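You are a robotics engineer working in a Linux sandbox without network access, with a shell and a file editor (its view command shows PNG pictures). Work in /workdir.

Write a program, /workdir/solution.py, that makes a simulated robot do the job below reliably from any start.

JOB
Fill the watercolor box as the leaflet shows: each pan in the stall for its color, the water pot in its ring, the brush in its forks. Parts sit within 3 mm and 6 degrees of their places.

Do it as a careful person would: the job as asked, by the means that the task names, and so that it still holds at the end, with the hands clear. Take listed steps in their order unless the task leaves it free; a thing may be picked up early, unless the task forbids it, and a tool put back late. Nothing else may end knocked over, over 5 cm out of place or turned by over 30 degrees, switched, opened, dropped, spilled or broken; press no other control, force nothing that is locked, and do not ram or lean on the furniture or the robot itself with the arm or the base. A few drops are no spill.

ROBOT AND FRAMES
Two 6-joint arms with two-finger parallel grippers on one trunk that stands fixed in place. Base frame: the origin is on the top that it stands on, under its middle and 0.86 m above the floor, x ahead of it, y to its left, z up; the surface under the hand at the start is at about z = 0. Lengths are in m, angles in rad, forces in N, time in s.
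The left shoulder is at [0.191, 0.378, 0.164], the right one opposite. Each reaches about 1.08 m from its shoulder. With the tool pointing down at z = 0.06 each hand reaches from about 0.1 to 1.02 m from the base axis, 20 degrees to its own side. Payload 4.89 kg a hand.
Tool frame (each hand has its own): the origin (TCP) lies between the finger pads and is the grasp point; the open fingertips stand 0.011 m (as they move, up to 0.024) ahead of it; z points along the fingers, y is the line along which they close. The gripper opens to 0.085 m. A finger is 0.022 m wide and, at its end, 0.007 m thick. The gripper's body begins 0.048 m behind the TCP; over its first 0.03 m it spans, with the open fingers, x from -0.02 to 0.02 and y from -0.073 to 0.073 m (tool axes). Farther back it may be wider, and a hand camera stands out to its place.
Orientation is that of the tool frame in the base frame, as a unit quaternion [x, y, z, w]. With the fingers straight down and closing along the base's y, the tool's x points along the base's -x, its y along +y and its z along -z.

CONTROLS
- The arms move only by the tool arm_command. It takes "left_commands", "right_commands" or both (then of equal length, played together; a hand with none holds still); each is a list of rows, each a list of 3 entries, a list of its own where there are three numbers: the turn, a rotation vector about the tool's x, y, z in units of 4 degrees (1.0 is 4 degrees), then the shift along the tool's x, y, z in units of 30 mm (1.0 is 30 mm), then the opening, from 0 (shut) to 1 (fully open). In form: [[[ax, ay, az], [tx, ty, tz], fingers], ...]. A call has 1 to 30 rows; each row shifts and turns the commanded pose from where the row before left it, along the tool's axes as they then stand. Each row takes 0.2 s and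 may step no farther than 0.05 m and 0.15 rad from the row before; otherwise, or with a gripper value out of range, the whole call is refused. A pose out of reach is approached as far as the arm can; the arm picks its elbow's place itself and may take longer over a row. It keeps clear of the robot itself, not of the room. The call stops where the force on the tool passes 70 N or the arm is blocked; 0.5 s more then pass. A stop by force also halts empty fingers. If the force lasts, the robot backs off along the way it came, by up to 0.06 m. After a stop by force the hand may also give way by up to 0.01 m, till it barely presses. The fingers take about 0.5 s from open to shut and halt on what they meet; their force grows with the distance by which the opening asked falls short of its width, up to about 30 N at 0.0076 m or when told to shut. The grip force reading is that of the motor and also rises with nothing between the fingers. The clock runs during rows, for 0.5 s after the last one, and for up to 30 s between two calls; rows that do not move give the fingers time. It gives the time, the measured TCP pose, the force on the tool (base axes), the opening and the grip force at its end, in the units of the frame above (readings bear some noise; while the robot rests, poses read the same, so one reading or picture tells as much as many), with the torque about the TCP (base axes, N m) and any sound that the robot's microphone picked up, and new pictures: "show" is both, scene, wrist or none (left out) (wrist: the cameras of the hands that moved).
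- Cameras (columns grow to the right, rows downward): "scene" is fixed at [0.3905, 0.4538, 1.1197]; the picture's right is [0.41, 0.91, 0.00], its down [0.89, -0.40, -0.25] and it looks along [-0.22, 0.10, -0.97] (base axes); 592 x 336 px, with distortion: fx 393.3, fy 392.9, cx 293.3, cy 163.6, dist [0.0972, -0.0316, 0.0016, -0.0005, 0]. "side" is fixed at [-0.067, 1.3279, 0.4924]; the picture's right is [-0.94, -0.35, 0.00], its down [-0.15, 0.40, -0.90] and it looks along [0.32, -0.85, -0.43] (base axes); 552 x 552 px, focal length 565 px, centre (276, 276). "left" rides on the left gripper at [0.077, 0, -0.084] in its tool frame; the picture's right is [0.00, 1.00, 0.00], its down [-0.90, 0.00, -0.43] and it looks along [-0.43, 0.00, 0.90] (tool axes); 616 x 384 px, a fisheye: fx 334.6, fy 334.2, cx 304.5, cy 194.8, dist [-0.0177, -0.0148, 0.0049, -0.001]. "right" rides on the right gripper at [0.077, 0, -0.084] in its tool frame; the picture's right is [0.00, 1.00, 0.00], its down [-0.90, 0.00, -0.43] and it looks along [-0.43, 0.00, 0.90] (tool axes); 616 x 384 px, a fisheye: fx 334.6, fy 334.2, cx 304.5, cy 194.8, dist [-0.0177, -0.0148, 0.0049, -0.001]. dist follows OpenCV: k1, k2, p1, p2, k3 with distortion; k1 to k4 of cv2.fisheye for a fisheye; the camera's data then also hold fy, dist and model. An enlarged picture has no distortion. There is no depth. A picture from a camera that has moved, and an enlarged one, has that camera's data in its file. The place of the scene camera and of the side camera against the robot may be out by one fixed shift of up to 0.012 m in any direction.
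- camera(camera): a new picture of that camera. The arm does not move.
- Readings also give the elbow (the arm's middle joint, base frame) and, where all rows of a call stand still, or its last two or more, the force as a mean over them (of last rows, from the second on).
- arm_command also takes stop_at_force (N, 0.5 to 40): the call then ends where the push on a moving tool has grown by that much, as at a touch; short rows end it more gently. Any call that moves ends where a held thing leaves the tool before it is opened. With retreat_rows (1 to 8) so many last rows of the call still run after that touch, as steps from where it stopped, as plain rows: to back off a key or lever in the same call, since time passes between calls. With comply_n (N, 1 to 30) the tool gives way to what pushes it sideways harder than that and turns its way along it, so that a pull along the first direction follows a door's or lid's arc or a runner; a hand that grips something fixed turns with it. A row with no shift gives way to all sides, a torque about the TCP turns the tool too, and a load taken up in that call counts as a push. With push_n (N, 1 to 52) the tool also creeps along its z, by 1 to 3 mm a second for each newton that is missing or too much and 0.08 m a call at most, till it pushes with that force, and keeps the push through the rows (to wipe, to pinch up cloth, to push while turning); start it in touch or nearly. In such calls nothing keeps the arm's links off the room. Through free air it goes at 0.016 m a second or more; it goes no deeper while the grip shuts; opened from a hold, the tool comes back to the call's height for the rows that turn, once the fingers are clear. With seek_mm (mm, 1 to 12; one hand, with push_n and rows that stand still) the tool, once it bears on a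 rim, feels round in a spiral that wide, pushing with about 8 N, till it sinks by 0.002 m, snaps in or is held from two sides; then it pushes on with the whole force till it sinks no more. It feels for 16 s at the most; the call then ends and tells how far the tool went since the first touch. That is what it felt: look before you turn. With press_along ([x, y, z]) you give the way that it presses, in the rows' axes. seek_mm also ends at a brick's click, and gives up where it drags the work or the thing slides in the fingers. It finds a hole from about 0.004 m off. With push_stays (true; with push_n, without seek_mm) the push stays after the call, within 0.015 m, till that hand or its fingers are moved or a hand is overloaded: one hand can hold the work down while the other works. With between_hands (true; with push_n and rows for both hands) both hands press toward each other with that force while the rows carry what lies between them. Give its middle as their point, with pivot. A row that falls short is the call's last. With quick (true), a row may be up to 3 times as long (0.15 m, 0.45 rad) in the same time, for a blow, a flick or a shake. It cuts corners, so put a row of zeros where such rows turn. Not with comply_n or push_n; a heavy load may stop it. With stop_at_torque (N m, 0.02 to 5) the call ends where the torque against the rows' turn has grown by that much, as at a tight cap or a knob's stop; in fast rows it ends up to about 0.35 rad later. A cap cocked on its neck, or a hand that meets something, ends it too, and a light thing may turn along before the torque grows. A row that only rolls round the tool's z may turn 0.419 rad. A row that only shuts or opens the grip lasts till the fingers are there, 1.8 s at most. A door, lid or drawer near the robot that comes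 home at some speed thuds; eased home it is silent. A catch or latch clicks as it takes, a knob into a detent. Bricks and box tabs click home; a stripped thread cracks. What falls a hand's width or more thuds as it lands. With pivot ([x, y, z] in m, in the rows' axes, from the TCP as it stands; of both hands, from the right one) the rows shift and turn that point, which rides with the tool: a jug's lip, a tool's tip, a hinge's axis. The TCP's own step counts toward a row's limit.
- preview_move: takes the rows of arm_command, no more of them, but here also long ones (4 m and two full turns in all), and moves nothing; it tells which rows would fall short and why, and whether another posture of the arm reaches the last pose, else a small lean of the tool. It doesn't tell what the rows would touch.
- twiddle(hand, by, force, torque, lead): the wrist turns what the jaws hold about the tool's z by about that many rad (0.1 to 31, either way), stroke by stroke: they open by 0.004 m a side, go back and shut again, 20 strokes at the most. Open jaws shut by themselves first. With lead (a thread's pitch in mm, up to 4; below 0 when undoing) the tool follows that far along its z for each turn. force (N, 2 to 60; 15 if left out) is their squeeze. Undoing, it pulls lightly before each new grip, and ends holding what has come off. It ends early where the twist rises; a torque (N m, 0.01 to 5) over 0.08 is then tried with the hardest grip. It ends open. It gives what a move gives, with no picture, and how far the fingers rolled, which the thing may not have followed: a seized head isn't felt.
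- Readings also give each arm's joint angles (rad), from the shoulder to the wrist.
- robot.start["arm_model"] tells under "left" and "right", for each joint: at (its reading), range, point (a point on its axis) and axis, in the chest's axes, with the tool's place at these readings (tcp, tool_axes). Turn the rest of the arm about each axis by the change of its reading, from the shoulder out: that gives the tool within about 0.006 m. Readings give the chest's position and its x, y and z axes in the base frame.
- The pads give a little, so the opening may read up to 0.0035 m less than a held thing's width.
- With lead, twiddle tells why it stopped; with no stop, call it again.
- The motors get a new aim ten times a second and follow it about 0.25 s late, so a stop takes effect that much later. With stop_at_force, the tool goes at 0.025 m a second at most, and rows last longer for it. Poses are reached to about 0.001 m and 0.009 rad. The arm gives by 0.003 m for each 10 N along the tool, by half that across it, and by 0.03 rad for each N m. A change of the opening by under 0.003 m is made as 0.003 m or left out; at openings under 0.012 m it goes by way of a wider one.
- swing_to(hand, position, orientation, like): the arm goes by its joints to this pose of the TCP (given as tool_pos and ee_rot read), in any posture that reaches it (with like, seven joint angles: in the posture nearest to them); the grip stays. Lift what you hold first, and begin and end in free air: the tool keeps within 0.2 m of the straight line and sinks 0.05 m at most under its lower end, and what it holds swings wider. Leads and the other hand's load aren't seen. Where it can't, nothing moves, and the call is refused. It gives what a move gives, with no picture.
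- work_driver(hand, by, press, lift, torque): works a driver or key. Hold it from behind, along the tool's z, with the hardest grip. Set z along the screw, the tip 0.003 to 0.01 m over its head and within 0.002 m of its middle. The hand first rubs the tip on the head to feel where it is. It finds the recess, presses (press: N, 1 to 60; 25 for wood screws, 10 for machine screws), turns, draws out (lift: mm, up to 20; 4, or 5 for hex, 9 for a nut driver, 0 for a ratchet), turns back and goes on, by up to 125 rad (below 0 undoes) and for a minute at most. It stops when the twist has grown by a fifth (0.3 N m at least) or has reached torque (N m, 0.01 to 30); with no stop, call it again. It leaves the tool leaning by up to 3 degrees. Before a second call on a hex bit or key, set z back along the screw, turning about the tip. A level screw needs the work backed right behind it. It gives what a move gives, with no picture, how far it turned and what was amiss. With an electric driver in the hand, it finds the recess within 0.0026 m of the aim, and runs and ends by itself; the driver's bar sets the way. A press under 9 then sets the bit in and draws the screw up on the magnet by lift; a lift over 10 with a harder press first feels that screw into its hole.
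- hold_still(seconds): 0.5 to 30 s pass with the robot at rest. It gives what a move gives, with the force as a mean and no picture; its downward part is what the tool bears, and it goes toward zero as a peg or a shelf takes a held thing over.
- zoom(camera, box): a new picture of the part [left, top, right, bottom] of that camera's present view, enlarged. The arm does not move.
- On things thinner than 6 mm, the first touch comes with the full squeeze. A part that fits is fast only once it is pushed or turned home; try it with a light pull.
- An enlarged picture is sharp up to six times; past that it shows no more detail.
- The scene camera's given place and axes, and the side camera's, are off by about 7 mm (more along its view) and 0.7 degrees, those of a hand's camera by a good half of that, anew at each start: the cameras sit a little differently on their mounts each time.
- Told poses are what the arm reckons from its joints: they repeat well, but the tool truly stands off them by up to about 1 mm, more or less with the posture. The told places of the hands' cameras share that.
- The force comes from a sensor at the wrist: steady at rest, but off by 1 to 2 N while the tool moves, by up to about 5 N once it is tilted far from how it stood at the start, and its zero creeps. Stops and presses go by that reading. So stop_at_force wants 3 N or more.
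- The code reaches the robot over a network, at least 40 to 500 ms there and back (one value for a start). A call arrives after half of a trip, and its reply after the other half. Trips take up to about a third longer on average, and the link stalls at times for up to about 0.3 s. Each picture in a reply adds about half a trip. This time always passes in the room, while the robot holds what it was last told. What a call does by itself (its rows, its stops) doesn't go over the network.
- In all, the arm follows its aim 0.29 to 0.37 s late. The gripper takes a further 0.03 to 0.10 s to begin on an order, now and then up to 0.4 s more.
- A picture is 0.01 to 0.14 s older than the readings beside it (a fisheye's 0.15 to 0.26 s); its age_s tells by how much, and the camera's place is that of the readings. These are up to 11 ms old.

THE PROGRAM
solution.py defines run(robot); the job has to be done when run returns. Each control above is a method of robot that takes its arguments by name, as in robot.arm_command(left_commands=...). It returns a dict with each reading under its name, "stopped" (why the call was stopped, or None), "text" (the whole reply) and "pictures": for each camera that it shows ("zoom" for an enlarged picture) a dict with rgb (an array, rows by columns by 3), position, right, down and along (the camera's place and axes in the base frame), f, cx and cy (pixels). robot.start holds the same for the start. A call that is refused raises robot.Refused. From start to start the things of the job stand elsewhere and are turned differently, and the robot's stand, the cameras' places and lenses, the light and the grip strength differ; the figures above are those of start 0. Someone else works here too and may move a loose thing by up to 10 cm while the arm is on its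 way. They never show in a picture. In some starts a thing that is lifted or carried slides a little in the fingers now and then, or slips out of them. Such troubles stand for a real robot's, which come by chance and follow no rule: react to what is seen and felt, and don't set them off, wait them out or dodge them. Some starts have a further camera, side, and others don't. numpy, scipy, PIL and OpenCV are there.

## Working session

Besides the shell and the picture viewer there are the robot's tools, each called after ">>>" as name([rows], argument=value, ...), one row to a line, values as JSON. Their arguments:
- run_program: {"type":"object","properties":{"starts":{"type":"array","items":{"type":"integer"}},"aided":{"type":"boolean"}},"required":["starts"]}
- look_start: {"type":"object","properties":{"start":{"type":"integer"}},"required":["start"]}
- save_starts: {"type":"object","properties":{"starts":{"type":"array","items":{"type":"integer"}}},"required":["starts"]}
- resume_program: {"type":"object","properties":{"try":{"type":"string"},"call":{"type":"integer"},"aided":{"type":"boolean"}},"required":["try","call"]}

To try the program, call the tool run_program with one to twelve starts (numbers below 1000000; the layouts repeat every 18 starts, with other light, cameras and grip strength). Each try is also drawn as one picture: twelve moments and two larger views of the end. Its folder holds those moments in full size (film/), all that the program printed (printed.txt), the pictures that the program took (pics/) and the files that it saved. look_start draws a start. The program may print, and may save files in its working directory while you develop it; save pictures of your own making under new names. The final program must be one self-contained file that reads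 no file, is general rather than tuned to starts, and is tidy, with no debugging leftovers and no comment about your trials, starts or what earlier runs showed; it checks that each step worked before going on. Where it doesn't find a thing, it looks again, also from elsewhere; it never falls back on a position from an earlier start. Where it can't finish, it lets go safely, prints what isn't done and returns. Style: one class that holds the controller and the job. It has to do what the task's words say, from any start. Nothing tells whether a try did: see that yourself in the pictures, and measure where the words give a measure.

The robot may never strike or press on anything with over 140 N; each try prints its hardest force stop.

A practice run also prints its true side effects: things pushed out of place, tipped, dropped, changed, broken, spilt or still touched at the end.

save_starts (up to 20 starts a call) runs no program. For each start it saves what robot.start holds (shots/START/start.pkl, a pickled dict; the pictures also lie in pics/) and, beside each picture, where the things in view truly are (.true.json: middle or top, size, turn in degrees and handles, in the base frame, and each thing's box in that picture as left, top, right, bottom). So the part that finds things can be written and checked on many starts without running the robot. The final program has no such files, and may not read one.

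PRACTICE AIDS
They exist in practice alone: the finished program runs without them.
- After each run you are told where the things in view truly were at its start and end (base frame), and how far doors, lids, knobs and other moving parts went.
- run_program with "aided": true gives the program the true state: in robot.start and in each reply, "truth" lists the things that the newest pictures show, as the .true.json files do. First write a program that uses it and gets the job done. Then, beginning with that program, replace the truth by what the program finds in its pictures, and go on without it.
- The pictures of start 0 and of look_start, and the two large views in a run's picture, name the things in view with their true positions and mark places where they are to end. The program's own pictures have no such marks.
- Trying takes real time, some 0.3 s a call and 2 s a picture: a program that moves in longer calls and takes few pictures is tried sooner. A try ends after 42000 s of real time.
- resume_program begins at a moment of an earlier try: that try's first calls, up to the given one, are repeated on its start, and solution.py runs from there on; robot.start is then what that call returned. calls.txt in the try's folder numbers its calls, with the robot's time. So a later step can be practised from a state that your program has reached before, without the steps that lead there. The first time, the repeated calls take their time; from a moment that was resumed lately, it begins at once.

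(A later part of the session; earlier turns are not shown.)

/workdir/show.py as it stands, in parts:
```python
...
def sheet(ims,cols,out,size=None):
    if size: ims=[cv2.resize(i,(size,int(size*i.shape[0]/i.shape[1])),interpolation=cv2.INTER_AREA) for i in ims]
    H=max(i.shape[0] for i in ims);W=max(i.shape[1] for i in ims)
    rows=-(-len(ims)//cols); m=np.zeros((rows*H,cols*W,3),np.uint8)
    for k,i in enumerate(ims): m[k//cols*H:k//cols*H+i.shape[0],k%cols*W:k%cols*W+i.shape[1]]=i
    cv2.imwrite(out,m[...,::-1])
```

```bash
cd /workdir && ls && cat core0.py && cat solution.py && cat show.py
```

```text
__pycache__
ba.py
core0.py
he0.npy
lib.py
m1.py
m2.py
mont.py
pics
runs
sc.py
sc2.py
shots
show.py
solution.py
start0
tr.py
viz
import itertools
import cv2
import numpy as np
from scipy.optimize import least_squares
from scipy.spatial.transform import Rotation
UP = np.array([0.0, 0.0, 1.0])
def unit(v): return v / np.maximum(np.linalg.norm(v, axis=-1, keepdims=True), 1e-12)
def turn(v): return Rotation.from_rotvec(v).as_matrix()
def pose(position=(0, 0, 0), axes=None):
    T = np.eye(4); T[:3, 3] = position
    if axes is not None: T[:3, :3] = axes
    return T
def apply(T, points): return np.asarray(points, float) @ np.swapaxes(T[..., :3, :3], -1, -2) + T[..., None, :3, 3]
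def corners(half): return np.array(list(itertools.product((-1, 1), repeat=3))) * half
def tool_axes(yaw, lean):
    return turn(UP*np.radians(yaw)) @ turn([0, np.radians(lean), 0]) @ np.diag([-1., 1, -1])
class Core:
    def __init__(s, robot):
        s.robot=robot; s.r=robot.start; s.grip=1.0
        s.base=np.add(robot.start['arm_model']['left']['point'][0], robot.start['chest position'])
        s.lens=robot.start['pictures']['left']
        s.mount=pose([0.077,0,-0.084],Rotation.from_matrix(np.array([[0,1,0],[-0.9023,0,-0.431],[-0.431,0,0.9023]]).T).as_matrix())
    def tool(s,h='left'): return pose(s.r[h+'_tool_pos'],Rotation.from_quat(s.r[h+'_ee_rot']).as_matrix())
    def arm(s,T):
        z=T[:,:3,2]; W=T[:,:3,3]-0.242*z; d=W-s.base; r=np.hypot(d[:,0],d[:,1])
        h=np.arctan2(d[:,1],d[:,0])+np.arcsin(np.minimum(1,0.134/r))
        fw=np.c_[np.cos(h),np.sin(h),0*h]; lat=np.cross(fw,UP)
        d5=unit(np.cross(lat,z)); w1=W-0.1*d5-s.base
        u=(w1*fw).sum(1);v=w1[:,2];D=np.hypot(u,v)
        a=np.arctan2(u,v)-np.arccos(np.clip((0.425**2+D*D-0.392**2)/(2*0.425*D),-1,1))
        up=fw*np.sin(a)[:,None]+np.outer(np.cos(a),UP)
        roll=np.arctan2((np.cross(d5,T[:,:3,0])*z).sum(1),-(d5*T[:,:3,0]).sum(1))
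        return W,lat,d5,up,roll,(r>0.15)&(D>0.13)&(D<0.8)&(abs(roll)<2.98)&(abs(h)<2.9)
    def body(s,lat,up):
        b=np.broadcast_to(s.base,lat.shape)
        return [(b-0.13*UP,b+0.02*UP,0.064),(b+0.04*lat,b+0.163*lat,0.04),(b+0.138*lat,b+0.138*lat+0.4*up,0.052)]
    def spheres(s,T,w=0.085):
        W,lat,d5,up,roll,ok=s.arm(T)
        S=[[0,0,z,0.04] for z in(-0.29,-0.242,-0.21,-0.18,-0.15,-0.125)]+[[0.083,0,-0.104,0.02],[-0.045,0,-0.105,0.02]]
        for g in(-1,1): S+=[[0,g*0.058,-0.075,0.022],[0,g*(0.016+w/2),-0.04,0.022],[0,g*(0.006+w/2),0.005,0.013]]
        S=np.array(S)
        P=np.concatenate([apply(T,S[:,:3]),np.stack([W-0.12*d5,W-0.1*d5-0.147*lat,W-0.1*d5-0.1*lat],1)],1)
        return P,np.r_[S[:,3],0.04,0.04,0.04],s.body(lat,up),ok
    @staticmethod
    def segd(P,a,b):
        v=(b-a)[:,None];d=P-a[:,None]
        t=np.clip((d*v).sum(2)/(v*v).sum(2),0,1)[...,None]
        return np.linalg.norm(d-t*v,axis=2)
    def selfc(s,T,w=0.085):
        P,rad,body,ok=s.spheres(T,w)
        return np.where(ok,np.min([(s.segd(P,a,b)-r-rad).min(1) for a,b,r in body],0)-0.032,-1)
    def world(s,T):
        P,rad,_,_=s.spheres(T)
        out=np.maximum(np.maximum(P[...,0]-0.40,0.17-P[...,1]),P[...,1]-0.88)
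        floor=np.clip(0.05+1.7*out,0.05,0.28)
        slope=(out>0)&(P[...,2]<0.30)
        return (np.where(slope,(P[...,2]-0.05-1.7*out)/1.97,P[...,2]-floor)-rad).min(1)
    def path(s,A,B,bulge,rise,unlean,n=40):
        t=np.linspace(0,1,n)[:,None]; hump=np.minimum(1,2.5*np.sin(np.pi*t))
        E=np.stack([A,B]); d=E[:,:3,3]-s.base
        th=np.arctan2(d[:,1],d[:,0]); r=np.hypot(d[:,0],d[:,1])
        mix=lambda v:v[0]*(1-t)+v[1]*t
        T=np.tile(np.eye(4),(n,1,1))
        rr=mix(r)+np.maximum(0,bulge-mix(r))*hump
        T[:,:3,3]=s.base+np.c_[rr*np.cos(mix(th)),rr*np.sin(mix(th)),mix(d[:,2])+rise*hump]
        z=np.einsum('nij,nj->ni',turn(-th[:,None]*UP),E[:,:3,2])
        z=mix(z)*(1-unlean*hump*[1,1,0])
        z=unit(np.einsum('nij,nj->ni',turn(mix(th)*UP),z)); T[:,:3,2]=z
        d5=s.arm(T)[2]; roll=mix(s.arm(E)[4])
        T[:,:3,0]=-(d5*np.cos(roll)+np.cross(d5,z)*np.sin(roll)); T[:,:3,1]=np.cross(z,T[:,:3,0])
        return T
    def route(s,A,B):
        E=np.stack([A,B]); c0=min(0,s.selfc(E).min())-0.002; w0=min(0.01,s.world(E).min()-0.002)
        for rise,unlean,bulge in itertools.product((0,0.05,0.12,0.2),(0,1),(0,0.26,0.32)):
            T=s.path(A,B,bulge,rise,unlean)
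            if s.selfc(T).min()>=c0 and s.world(T).min()>=w0: return T
    def rows(s,T,step=0.04,ang=0.12):
        D=np.linalg.inv(T[:-1])@T[1:]
        cost=np.maximum(np.linalg.norm(D[:,:3,3],axis=1)/step,Rotation.from_matrix(D[:,:3,:3]).magnitude()/ang)
        u=np.r_[0,np.cumsum(cost+1e-9)]; k=np.linspace(0,u[-1],int(np.ceil(u[-1]))+1)
        from scipy.spatial.transform import Slerp
        R=Slerp(u,Rotation.from_matrix(T[:,:3,:3]))(k); p=np.stack([np.interp(k,u,T[:,i,3]) for i in range(3)],1)
        return [[((R[i].inv()*R[i+1]).as_rotvec()/np.radians(4)).tolist(),(R[i].inv().apply(p[i+1]-p[i])/0.03).tolist(),s.grip] for i in range(len(k)-1)]
    def go(s,B,show=None):
        T=s.route(s.tool(),B)
        if T is None: print('no route',B[:3,3]); return False
        rows=s.rows(T)+[[[0,0,0],[0,0,0],s.grip]]*2
        for i in range(0,len(rows),30):
            s.r=s.robot.arm_command(left_commands=rows[i:i+30])
        e=np.linalg.inv(B)@s.tool()
        err=np.linalg.norm(e[:3,3]),Rotation.from_matrix(e[:3,:3]).magnitude()
        if err[0]>0.003 or err[1]>0.02 or s.r['stopped']: print('short',B[:3,3],err,s.r['stopped'],s.selfc(T).min())
        return True
    def viewpose(s,target,dist,yaw,lean,off=12):
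        R=tool_axes(yaw,lean); d=R@turn([0,-np.radians(25.5-off),0])@UP
        return pose(target-dist*d-R@s.mount[:3,3],R)
    def hidden(s,T,target):
        _,lat,_,up,_,_=s.arm(T); c=(T@s.mount)[:,:3,3]
        P=c[:,None]+np.linspace(0,1,12)[:,None]*(target-c)[:,None]
        return np.min([(s.segd(P,a,b)-max(r,0.06)).min(1) for a,b,r in s.body(lat,up)],0)
    def zoom(s,pts,margin=4):
        X=apply(np.linalg.inv(s.tool()@s.mount),pts); m=s.lens
        K=np.array([[m['f'],0,m['cx']],[0,m['fy'],m['cy']],[0,0,1]])
        uv=cv2.fisheye.distortPoints((X[:,:2]/X[:,2:])[None],K,np.array(m['dist'],float))[0]
        lo=uv.min(0)-margin;hi=uv.max(0)+margin
        return s.robot.zoom(camera='left',box=[int(max(0,lo[0])),int(max(0,lo[1])),int(min(616,hi[0])),int(min(384,hi[1]))])
import sys,pickle
sys.path.insert(0,'/workdir')
from core0 import *
def run(robot):
    s=Core(robot); log=[]; truth={}
    def keep(r,tag,**kw):
        log.append(dict(tag=tag,pic=list(r['pictures'].values())[0],tool=s.tool(),**kw))
        for t in r.get('truth',[]): truth[(t['name'],tuple(t['centre']))]=t
    for t in robot.start['truth']: truth[(t['name'],tuple(t['centre']))]=t
    A=s.tool('right'); B=pose([0.36,-0.2,0.34],A[:3,:3])
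    s.r=robot.arm_command(right_commands=s.rows(np.stack([A,pose([A[0,3],A[1,3],0.35],A[:3,:3]),B])))
    for y in (0.80,0.62,0.42,0.24):
        s.go(pose([0.33,y,0.30],tool_axes(0,19)))
        keep(robot.camera(camera='left'),'survey')
        keep(s.zoom(corners([0.16,0.13,0.0])+[0.28,y,0.01]),'szoom')
    s.go(pose([0.33,0.53,0.31],tool_axes(0,-20)))
    keep(robot.zoom(camera='left',box=[130,0,490,300]),'leaflet')
    tray=np.array([0.232,0.52,0.015])
    for dist,yaw,lean in ((0.28,0,10),(0.28,-45,25),(0.28,0,35),(0.28,90,45),(0.28,90,15),(0.3,-80,-10),(0.3,-60,-30)):
        T=s.viewpose(tray,dist,yaw,lean)
        if s.selfc(T[None])[0]<0 or s.world(T[None])[0]<0: print('skip',yaw,lean,s.selfc(T[None]),s.world(T[None])); continue
        if s.go(T): keep(s.zoom(corners([0.065,0.11,0.005])+tray),'calib')
    parts=sorted([t for t in truth.values() if t['name'] in('paint pan','water pot','pocket brush')],key=lambda t:-t['centre'][1])
    for t in parts:
        c=np.array(t['centre']); 
        C=np.array([s.viewpose(c,d,y,l) for d in(0.2,0.26) for y in range(-180,180,20) for l in(-20,0,15,30,45)])
        C=C[(s.selfc(C)>0.003)&(s.world(C)>0.01)&(s.hidden(C,c)>0.025)]
        dirs=unit((C@s.mount)[:,:3,3]-c); seen=[]
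        for k in range(2):
            cost=np.abs(s.arm(C)[4]-s.arm(s.tool()[None])[4])+3*np.linalg.norm(C[:,:3,3]-c,axis=1)+3*(1-dirs[:,2])
            for d in seen: cost+=10*(dirs@d>np.cos(0.5))
            for i in np.argsort(cost)[:5]:
                if s.go(C[i]):
                    seen.append(dirs[i]); keep(s.zoom(corners([0.03,0.07 if 'brush' in t['name'] else 0.03,0.01])+c),'part',thing=t); break
    pickle.dump((log,list(truth.values())),open('log.pkl','wb'))

import pickle,sys,numpy as np,cv2
def sheet(ims,cols,out,size=None):
    if size: ims=[cv2.resize(i,(size,int(size*i.shape[0]/i.shape[1])),interpolation=cv2.INTER_AREA) for i in ims]
    H=max(i.shape[0] for i in ims);W=max(i.shape[1] for i in ims)
    rows=-(-len(ims)//cols); m=np.zeros((rows*H,cols*W,3),np.uint8)
    for k,i in enumerate(ims): m[k//cols*H:k//cols*H+i.shape[0],k%cols*W:k%cols*W+i.shape[1]]=i
    cv2.imwrite(out,m[...,::-1])
```

View /workdir/start0/pics/000_scene.png

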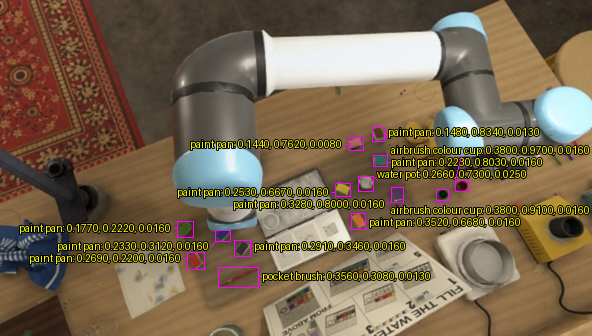

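```bash
cd /workdir && cat > data.py <<'E'
import pickle,glob,numpy as np
def load(k):
    d=[g for g in glob.glob(f'/workdir/runs/0*_start{k}') if g.split('/')[-1][:3] in('008','009','010')][0]
    return pickle.load(open(d+'/log.pkl','rb'))
def start(k): return pickle.load(open(f'/workdir/shots/{k}/start.pkl','rb'))
E
python -c "
from data import *
from show import sheet
ims=[]
for k in range(18):
    log,tr=load(k)
    ims+= [e['pic']['rgb'] for e in log if e['tag']=='leaflet']
    print(k,[sum(e['tag']==t for e in log) for t in('survey','szoom','calib','part')])
sheet(ims,6,'viz/leaf.png',320)
log,tr=load(3)
for t in tr: print(t)
print({k:v for k,v in log[0]['pic'].items() if k!='rgb'})
print({k:v for k,v in log[1]['pic'].items() if k!='rgb'})
"
```

```text
0 [4, 4, 7, 24]
1 [4, 4, 7, 24]
2 [4, 4, 7, 24]
3 [4, 4, 7, 24]
4 [4, 4, 7, 24]
5 [4, 4, 7, 24]
6 [4, 4, 7, 24]
7 [4, 4, 7, 24]
8 [4, 4, 7, 24]
9 [4, 4, 7, 24]
10 [4, 4, 7, 24]
11 [4, 4, 7, 24]
12 [4, 4, 7, 24]
13 [4, 4, 7, 24]
14 [4, 4, 7, 24]
15 [4, 4, 7, 24]
16 [4, 4, 7, 24]
17 [4, 4, 7, 24]
{'name': 'paint pan', 'centre': [0.412, 0.238, 0.013], 'size': [0.024, 0.036, 0.016], 'yaw': -140.0, 'tilt': 15, 'foot_top_z': [0.0, 0.026]}
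{'name': 'paint pan', 'centre': [0.24, 0.847, 0.012], 'size': [0.024, 0.036, 0.016], 'yaw': 63.0, 'tilt': 26, 'foot_top_z': [0.0, 0.024]}
{'name': 'paint pan', 'centre': [0.336, 0.203, 0.014], 'size': [0.024, 0.036, 0.016], 'yaw': -163.0, 'tilt': 19, 'foot_top_z': [0.0, 0.029]}
{'name': 'paint pan', 'centre': [0.334, 0.73, 0.016], 'size': [0.024, 0.036, 0.016], 'yaw': -12.0, 'tilt': 0, 'foot_top_z': [0.008, 0.024]}
{'name': 'paint pan', 'centre': [0.413, 0.715, 0.008], 'size': [0.024, 0.036, 0.016], 'yaw': -178.0, 'tilt': 0, 'foot_top_z': [0.0, 0.016]}
{'name': 'paint pan', 'centre': [0.146, 0.22, 0.013], 'size': [0.024, 0.036, 0.016], 'yaw': 65.0, 'tilt': 14, 'foot_top_z': [0.0, 0.026]}
{'name': 'paint pan', 'centre': [0.415, 0.84, 0.008], 'size': [0.024, 0.036, 0.016], 'yaw': 58.0, 'tilt': 0, 'foot_top_z': [0.0, 0.016]}
{'name': 'paint pan', 'centre': [0.309, 0.272, 0.016], 'size': [0.024, 0.036, 0.016], 'yaw': -94.0, 'tilt': 0, 'foot_top_z': [0.008, 0.024]}
{'name': 'paint pan', 'centre': [0.301, 0.668, 0.016], 'size': [0.024, 0.036, 0.016], 'yaw': -96.0, 'tilt': 0, 'foot_top_z': [0.008, 0.024]}
{'name': 'paint pan', 'centre': [0.228, 0.202, 0.014], 'size': [0.024, 0.036, 0.016], 'yaw': -40.0, 'tilt': 18, 'foot_top_z': [0.0, 0.028]}
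{'name': 'water pot', 'centre': [0.212, 0.672, 0.025], 'size': [0.038, 0.038, 0.034], 'yaw': -118.0, 'tilt': 0, 'foot_top_z': [0.008, 0.042]}
{'name': 'pocket brush', 'centre': [0.356, 0.308, 0.013], 'size': [0.115, 0.009, 0.009], 'yaw': -90.0, 'tilt': 11, 'foot_top_z': [0.007, 0.018]}
{'name': 'yellow t-shirt', 'centre': [0.242, 0.97, 0.032], 'corners': [[0.155, 0.926, 0.008], [0.315, 0.914, 0.008], [0.318, 1.017, 0.009], [0.189, 1.069, 0.009]], 'top_z': 0.111, 'own_corners': [[0.186, 0.932, 0.001], [0.226, 0.953, 0.001], [0.322, 0.922, 0.005], [0.203, 1.061, 0.001]], 'lies_open': 0.23, 'neck': [0.318, 1.017, 0.009]}
{'name': 'ink bottle', 'centre': [0.762, 0.113, 0.321], 'size': [0.042, 0.042, 0.062], 'yaw': -71.0, 'tilt': 0, 'foot_top_z': [0.29, 0.352]}
{'name': 'rinsing jar', 'centre': [0.49, 0.23, 0.05], 'size': [0.084, 0.084, 0.1], 'yaw': 90.0, 'tilt': 0, 'foot_top_z': [0.0, 0.1]}
{'name': 'airbrush colour cup', 'centre': [0.38, 0.91, 0.016], 'size': [0.028, 0.028, 0.032], 'yaw': 90.0, 'tilt': 0, 'foot_top_z': [0.0, 0.032]}
{'name': 'ultrasonic run key', 'centre': [0.471, 0.858, 0.03], 'handles': [[0.468, 0.858, 0.03]], 'moves': 'slides', 'axis': [1.0, 0.0, 0.0], 'now': -0.0, 'shut_open': [0.0, 0.004]}
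{'name': 'airbrush colour cup', 'centre': [0.38, 0.97, 0.016], 'size': [0.028, 0.028, 0.032], 'yaw': 90.0, 'tilt': 0, 'foot_top_z': [0.0, 0.032]}
{'name': 'watercolor box', 'centre': [0.28, 0.52, 0.02], 'size': [0.216, 0.222, 0.024], 'yaw': -90.0, 'tilt': 0, 'foot_top_z': [0.008, 0.032]}
{'name': 'watercolor parts board', 'centre': [0.28, 0.52, 0.006], 'size': [0.62, 0.24, 0.012], 'yaw': -90.0, 'tilt': 0, 'foot_top_z': [0.0, 0.012]}
{'name': 'watercolor leaflet', 'centre': [0.561, 0.511, 0.133], 'size': [0.42, 0.193, 0.265], 'yaw': -89.0, 'tilt': 0, 'foot_top_z': [0.0, 0.265]}
{'name': 'glass muller', 'centre': [0.33, -0.05, 0.05], 'size': [0.068, 0.068, 0.1], 'yaw': 90.0, 'tilt': 0, 'foot_top_z': [0.0, 0.1]}
{'name': 'paint rag', 'centre': [0.256, 0.092, 0.001], 'corners': [[0.181, 0.162, 0.003], [0.189, 0.015, 0.002], [0.336, 0.02, 0.001], [0.328, 0.168, 0.003]], 'top_z': 0.003, 'own_corners': [[0.336, 0.02, 0.001], [0.328, 0.168, 0.003], [0.181, 0.162, 0.003], [0.189, 0.015, 0.002]], 'lies_open': 1.0}
{'name': 'wooden palette', 'centre': [0.28, -0.23, 0.003], 'size': [0.2, 0.15, 0.005], 'yaw': -86.0, 'tilt': 0, 'foot_top_z': [0.0, 0.005]}
{'name': 'ultrasonic tank', 'centre': [0.57, 0.9, 0.085], 'size': [0.104, 0.104, 0.06], 'yaw': 90.0, 'tilt': 0, 'foot_top_z': [0.055, 0.115]}
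{'name': 'ultrasonic cleaner', 'centre': [0.56, 0.9, 0.038], 'size': [0.15, 0.17, 0.075], 'yaw': -90.0, 'tilt': 0, 'foot_top_z': [0.0, 0.075]}
{'name': 'brush pot', 'centre': [0.64, 0.23, 0.06], 'size': [0.08, 0.08, 0.12], 'yaw': 90.0, 'tilt': 0, 'foot_top_z': [0.0, 0.12]}
{'name': 'blue fern tea towel', 'centre': [0.061, -0.164, 0.02], 'corners': [[-0.055, -0.251, 0.003], [0.021, -0.272, 0.001], [0.19, -0.133, 0.014], [0.055, -0.062, 0.016]], 'top_z': 0.07, 'own_corners': [[-0.055, -0.251, 0.003], [0.089, -0.209, 0.001], [0.19, -0.133, 0.014], [-0.005, -0.13, 0.001]], 'lies_open': 0.3}
{'name': 'glass mulling slab', 'centre': [0.52, -0.05, 0.005], 'size': [0.24, 0.22, 0.01], 'yaw': -90.0, 'tilt': 0, 'foot_top_z': [0.0, 0.01]}
{'position': array([0.2848, 0.7991, 0.4052]), 'right': array([-9.e-04,  1.e+00, -2.e-04]), 'down': array([9.938e-01, 9.000e-04, 1.112e-01]), 'along': array([ 1.112e-01, -1.000e-04, -9.938e-01]), 'f': 334.6, 'cx': 304.5, 'cy': 194.8, 'fy': 334.2, 'dist': array([-0.0177, -0.0148,  0.0049, -0.001 ]), 'model': 'fisheye', 'age_s': 0.194}
{'position': array([0.2848, 0.7992, 0.4052]), 'right': array([-1.e-03,  1.e+00, -4.e-04]), 'down': array([0.9938, 0.001 , 0.1114]), 'along': array([ 1.114e-01, -3.000e-04, -9.938e-01]), 'f': 718.1, 'cx': 309.2, 'cy': 414.0, 'age_s': 0.211}
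```

View /workdir/viz/leaf.png

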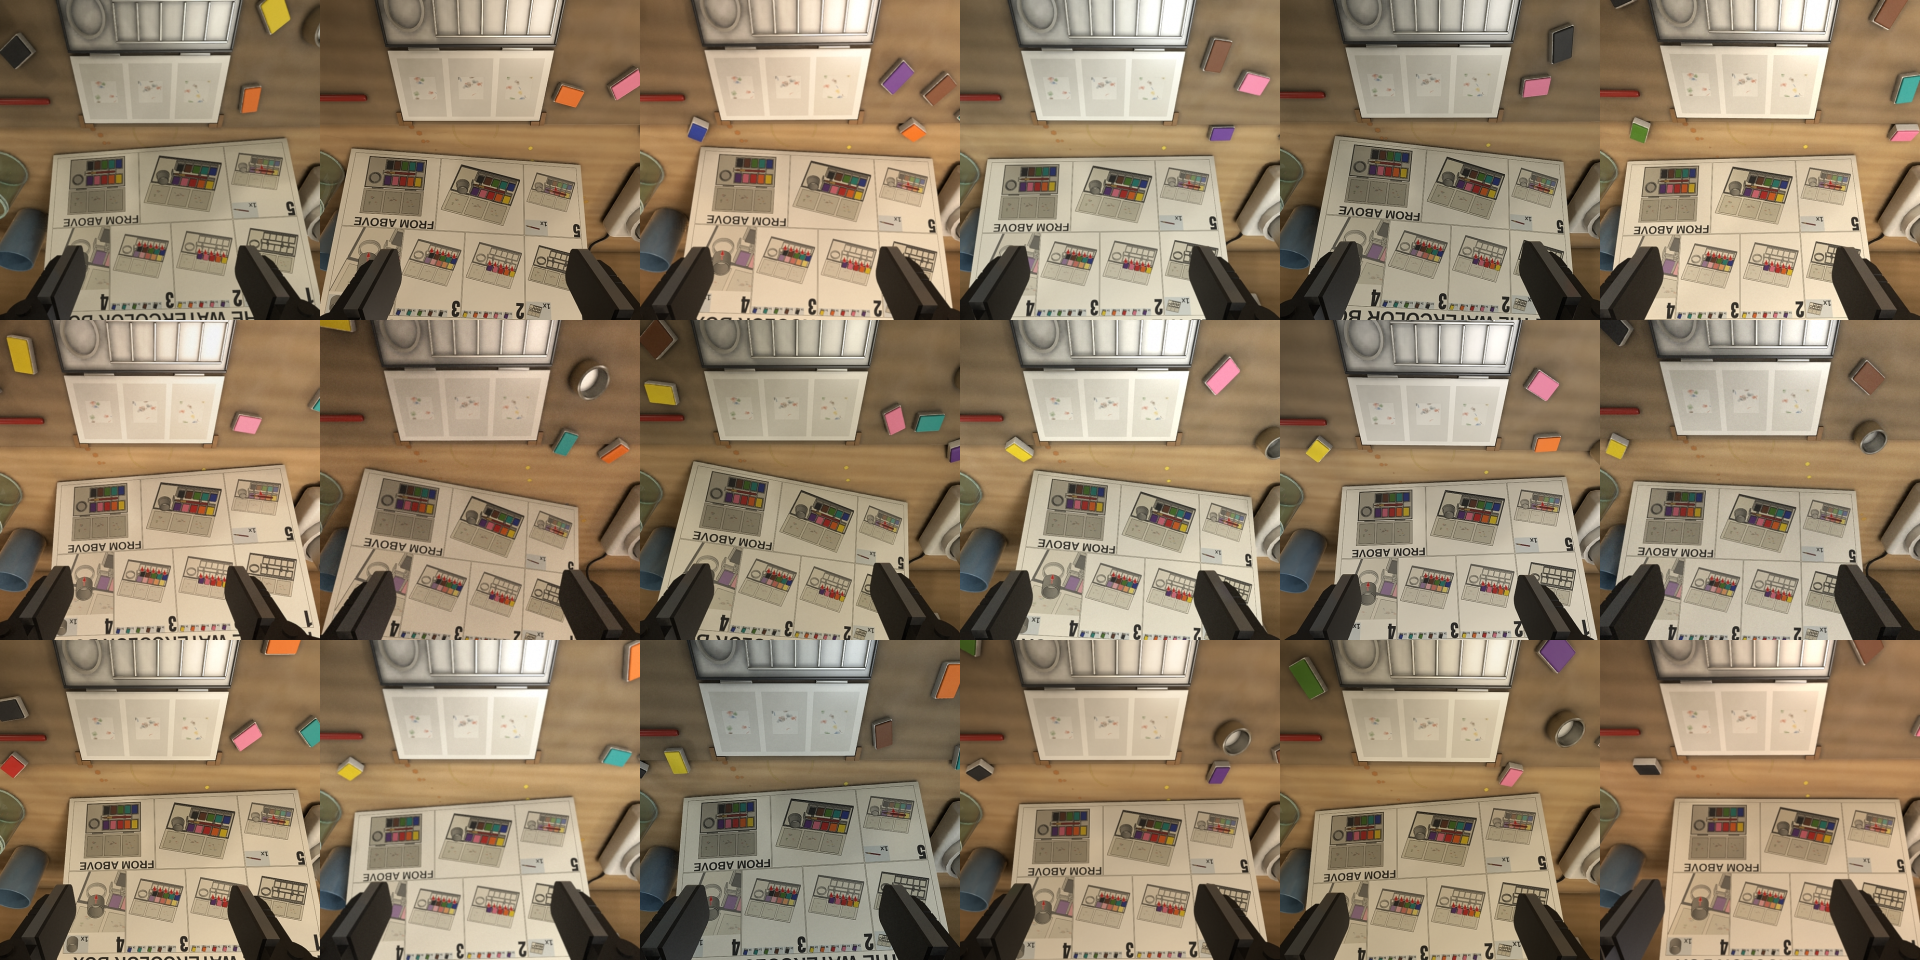

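```bash
cd /workdir && python -c "
from data import *
from show import sheet
import cv2
ims=[];s2=[];s3=[]
for k in range(18):
    log,tr=load(k)
    ims+= [cv2.resize(e['pic']['rgb'][260:420,60:260],None,fx=1.5,fy=1.5) for e in log if e['tag']=='leaflet']
sheet(ims,6,'viz/leaf.png')
log,tr=load(14)
sheet([e['pic']['rgb'] for e in log if e['tag'] in('survey',)]+[e['pic']['rgb'] for e in log if e['tag'] in('szoom',)],4,'viz/a.png',480)
log,tr=load(3)
sheet([e['pic']['rgb'] for e in log if e['tag'] in('calib',)],4,'viz/b.png',480)
"
```

```text
(no output)
```

View /workdir/viz/leaf.png

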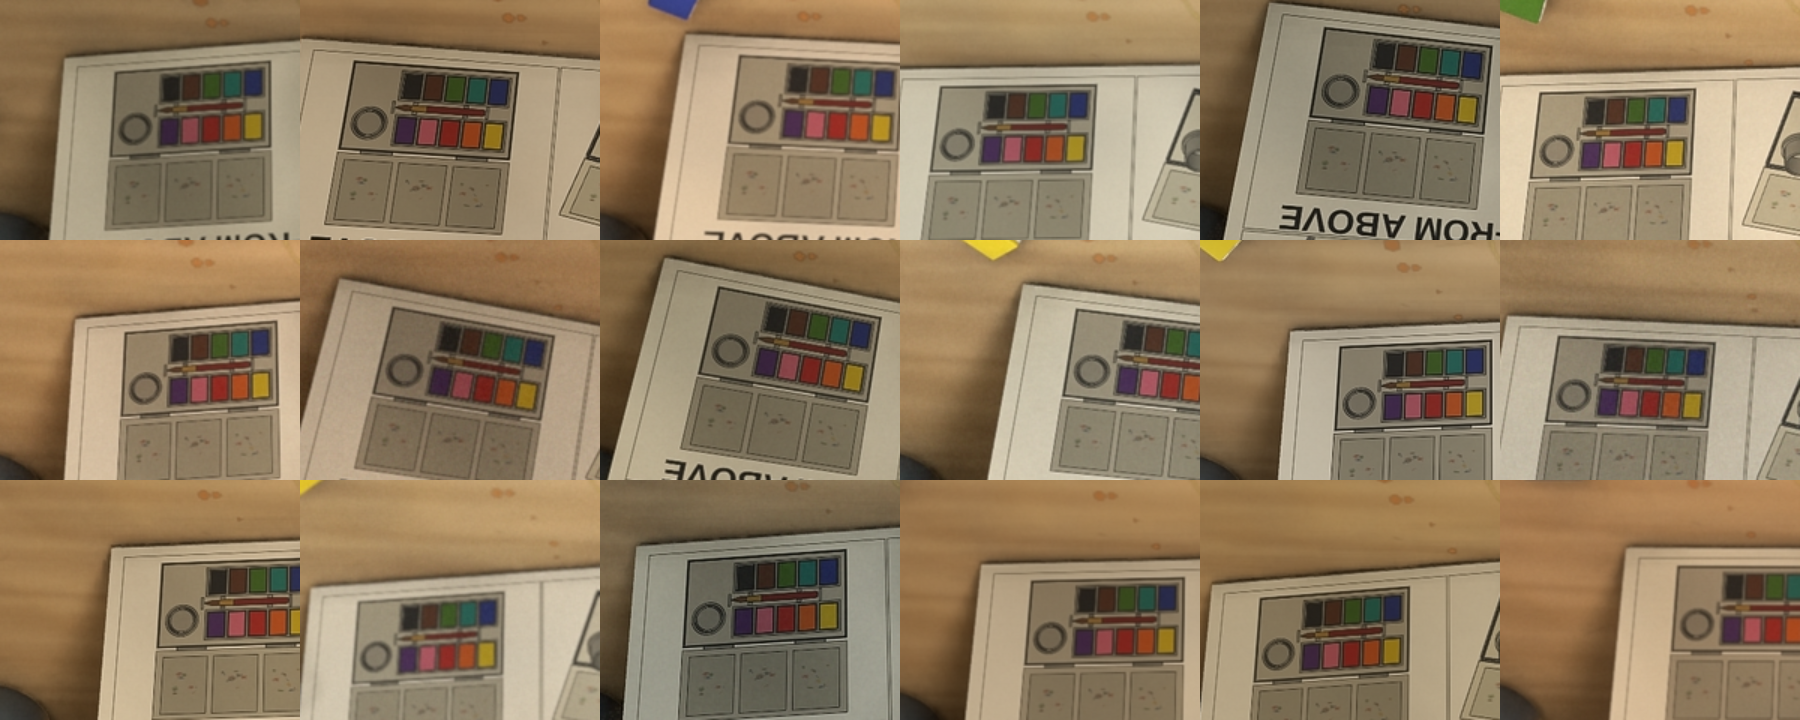

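View /workdir/viz/a.png

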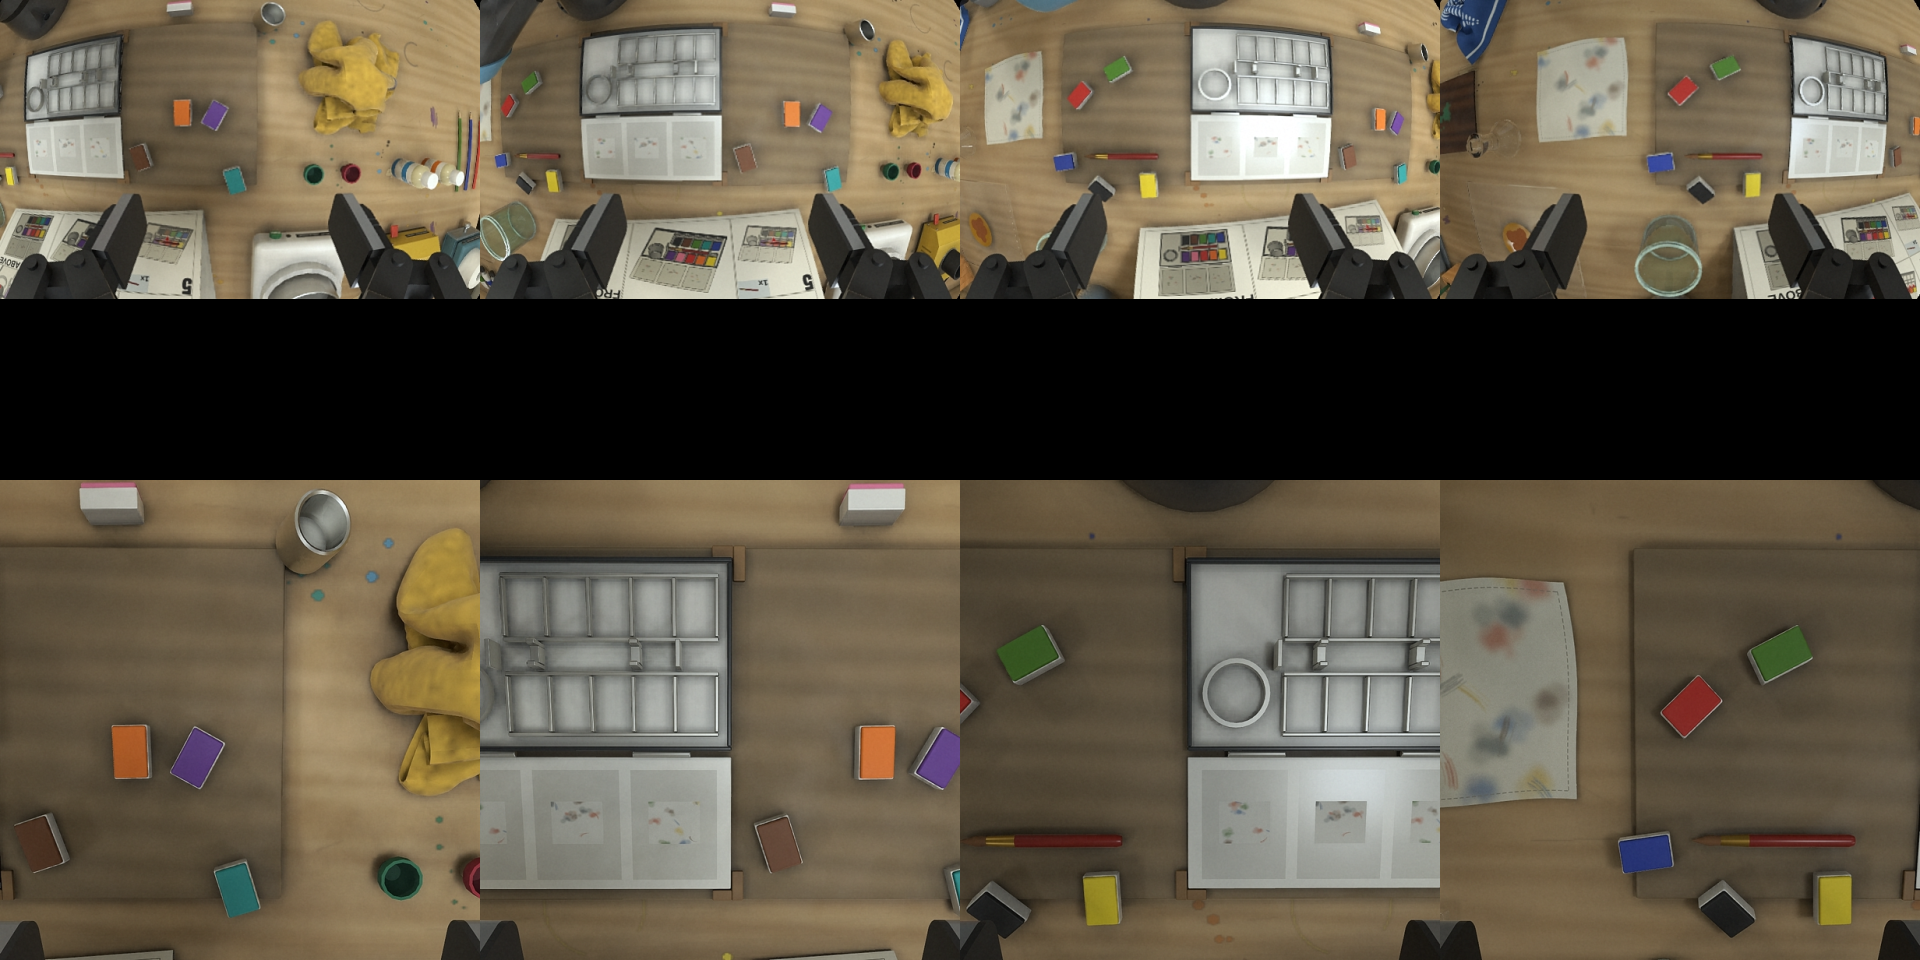

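View /workdir/viz/b.png

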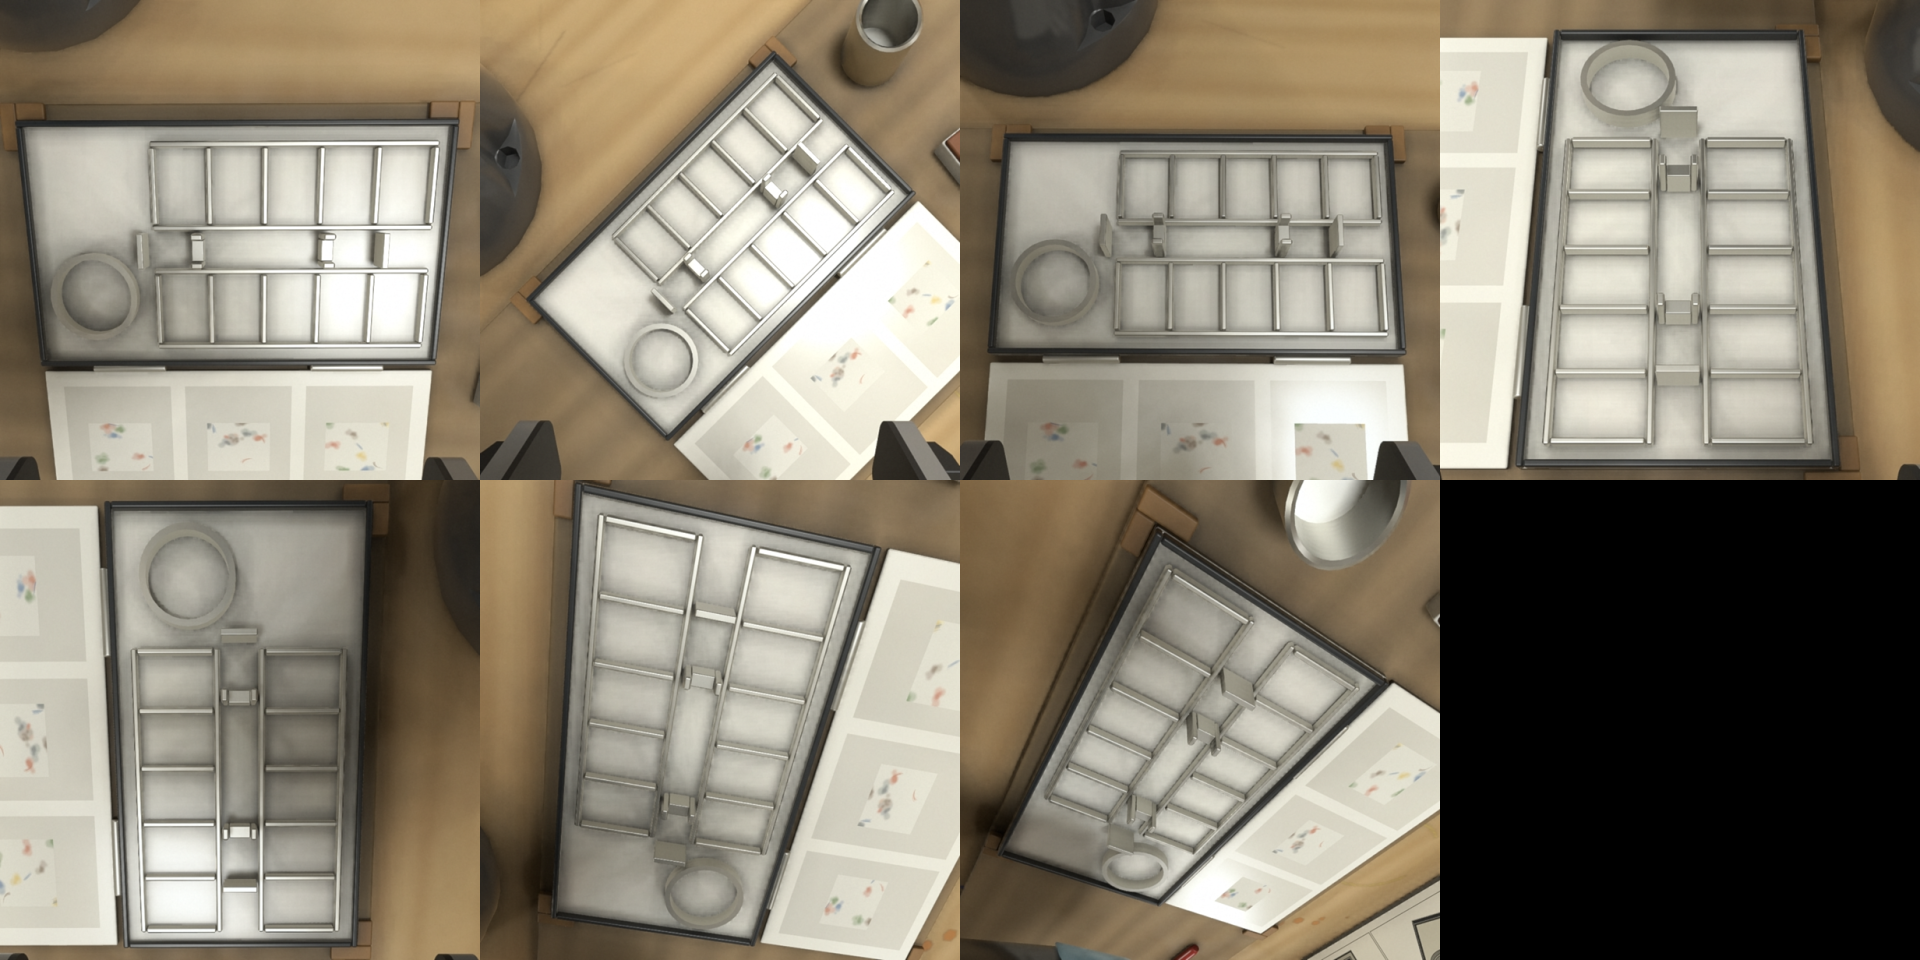

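```bash
cd /workdir && python -c "
from data import *
from show import sheet
import cv2
ims=[]
for k in (14,):
    log,tr=load(k)
    ims+= [e['pic']['rgb'] for e in log if e['tag']=='part']
sheet(ims,6,'viz/a.png',320)
"
```

```text
(no output)
```

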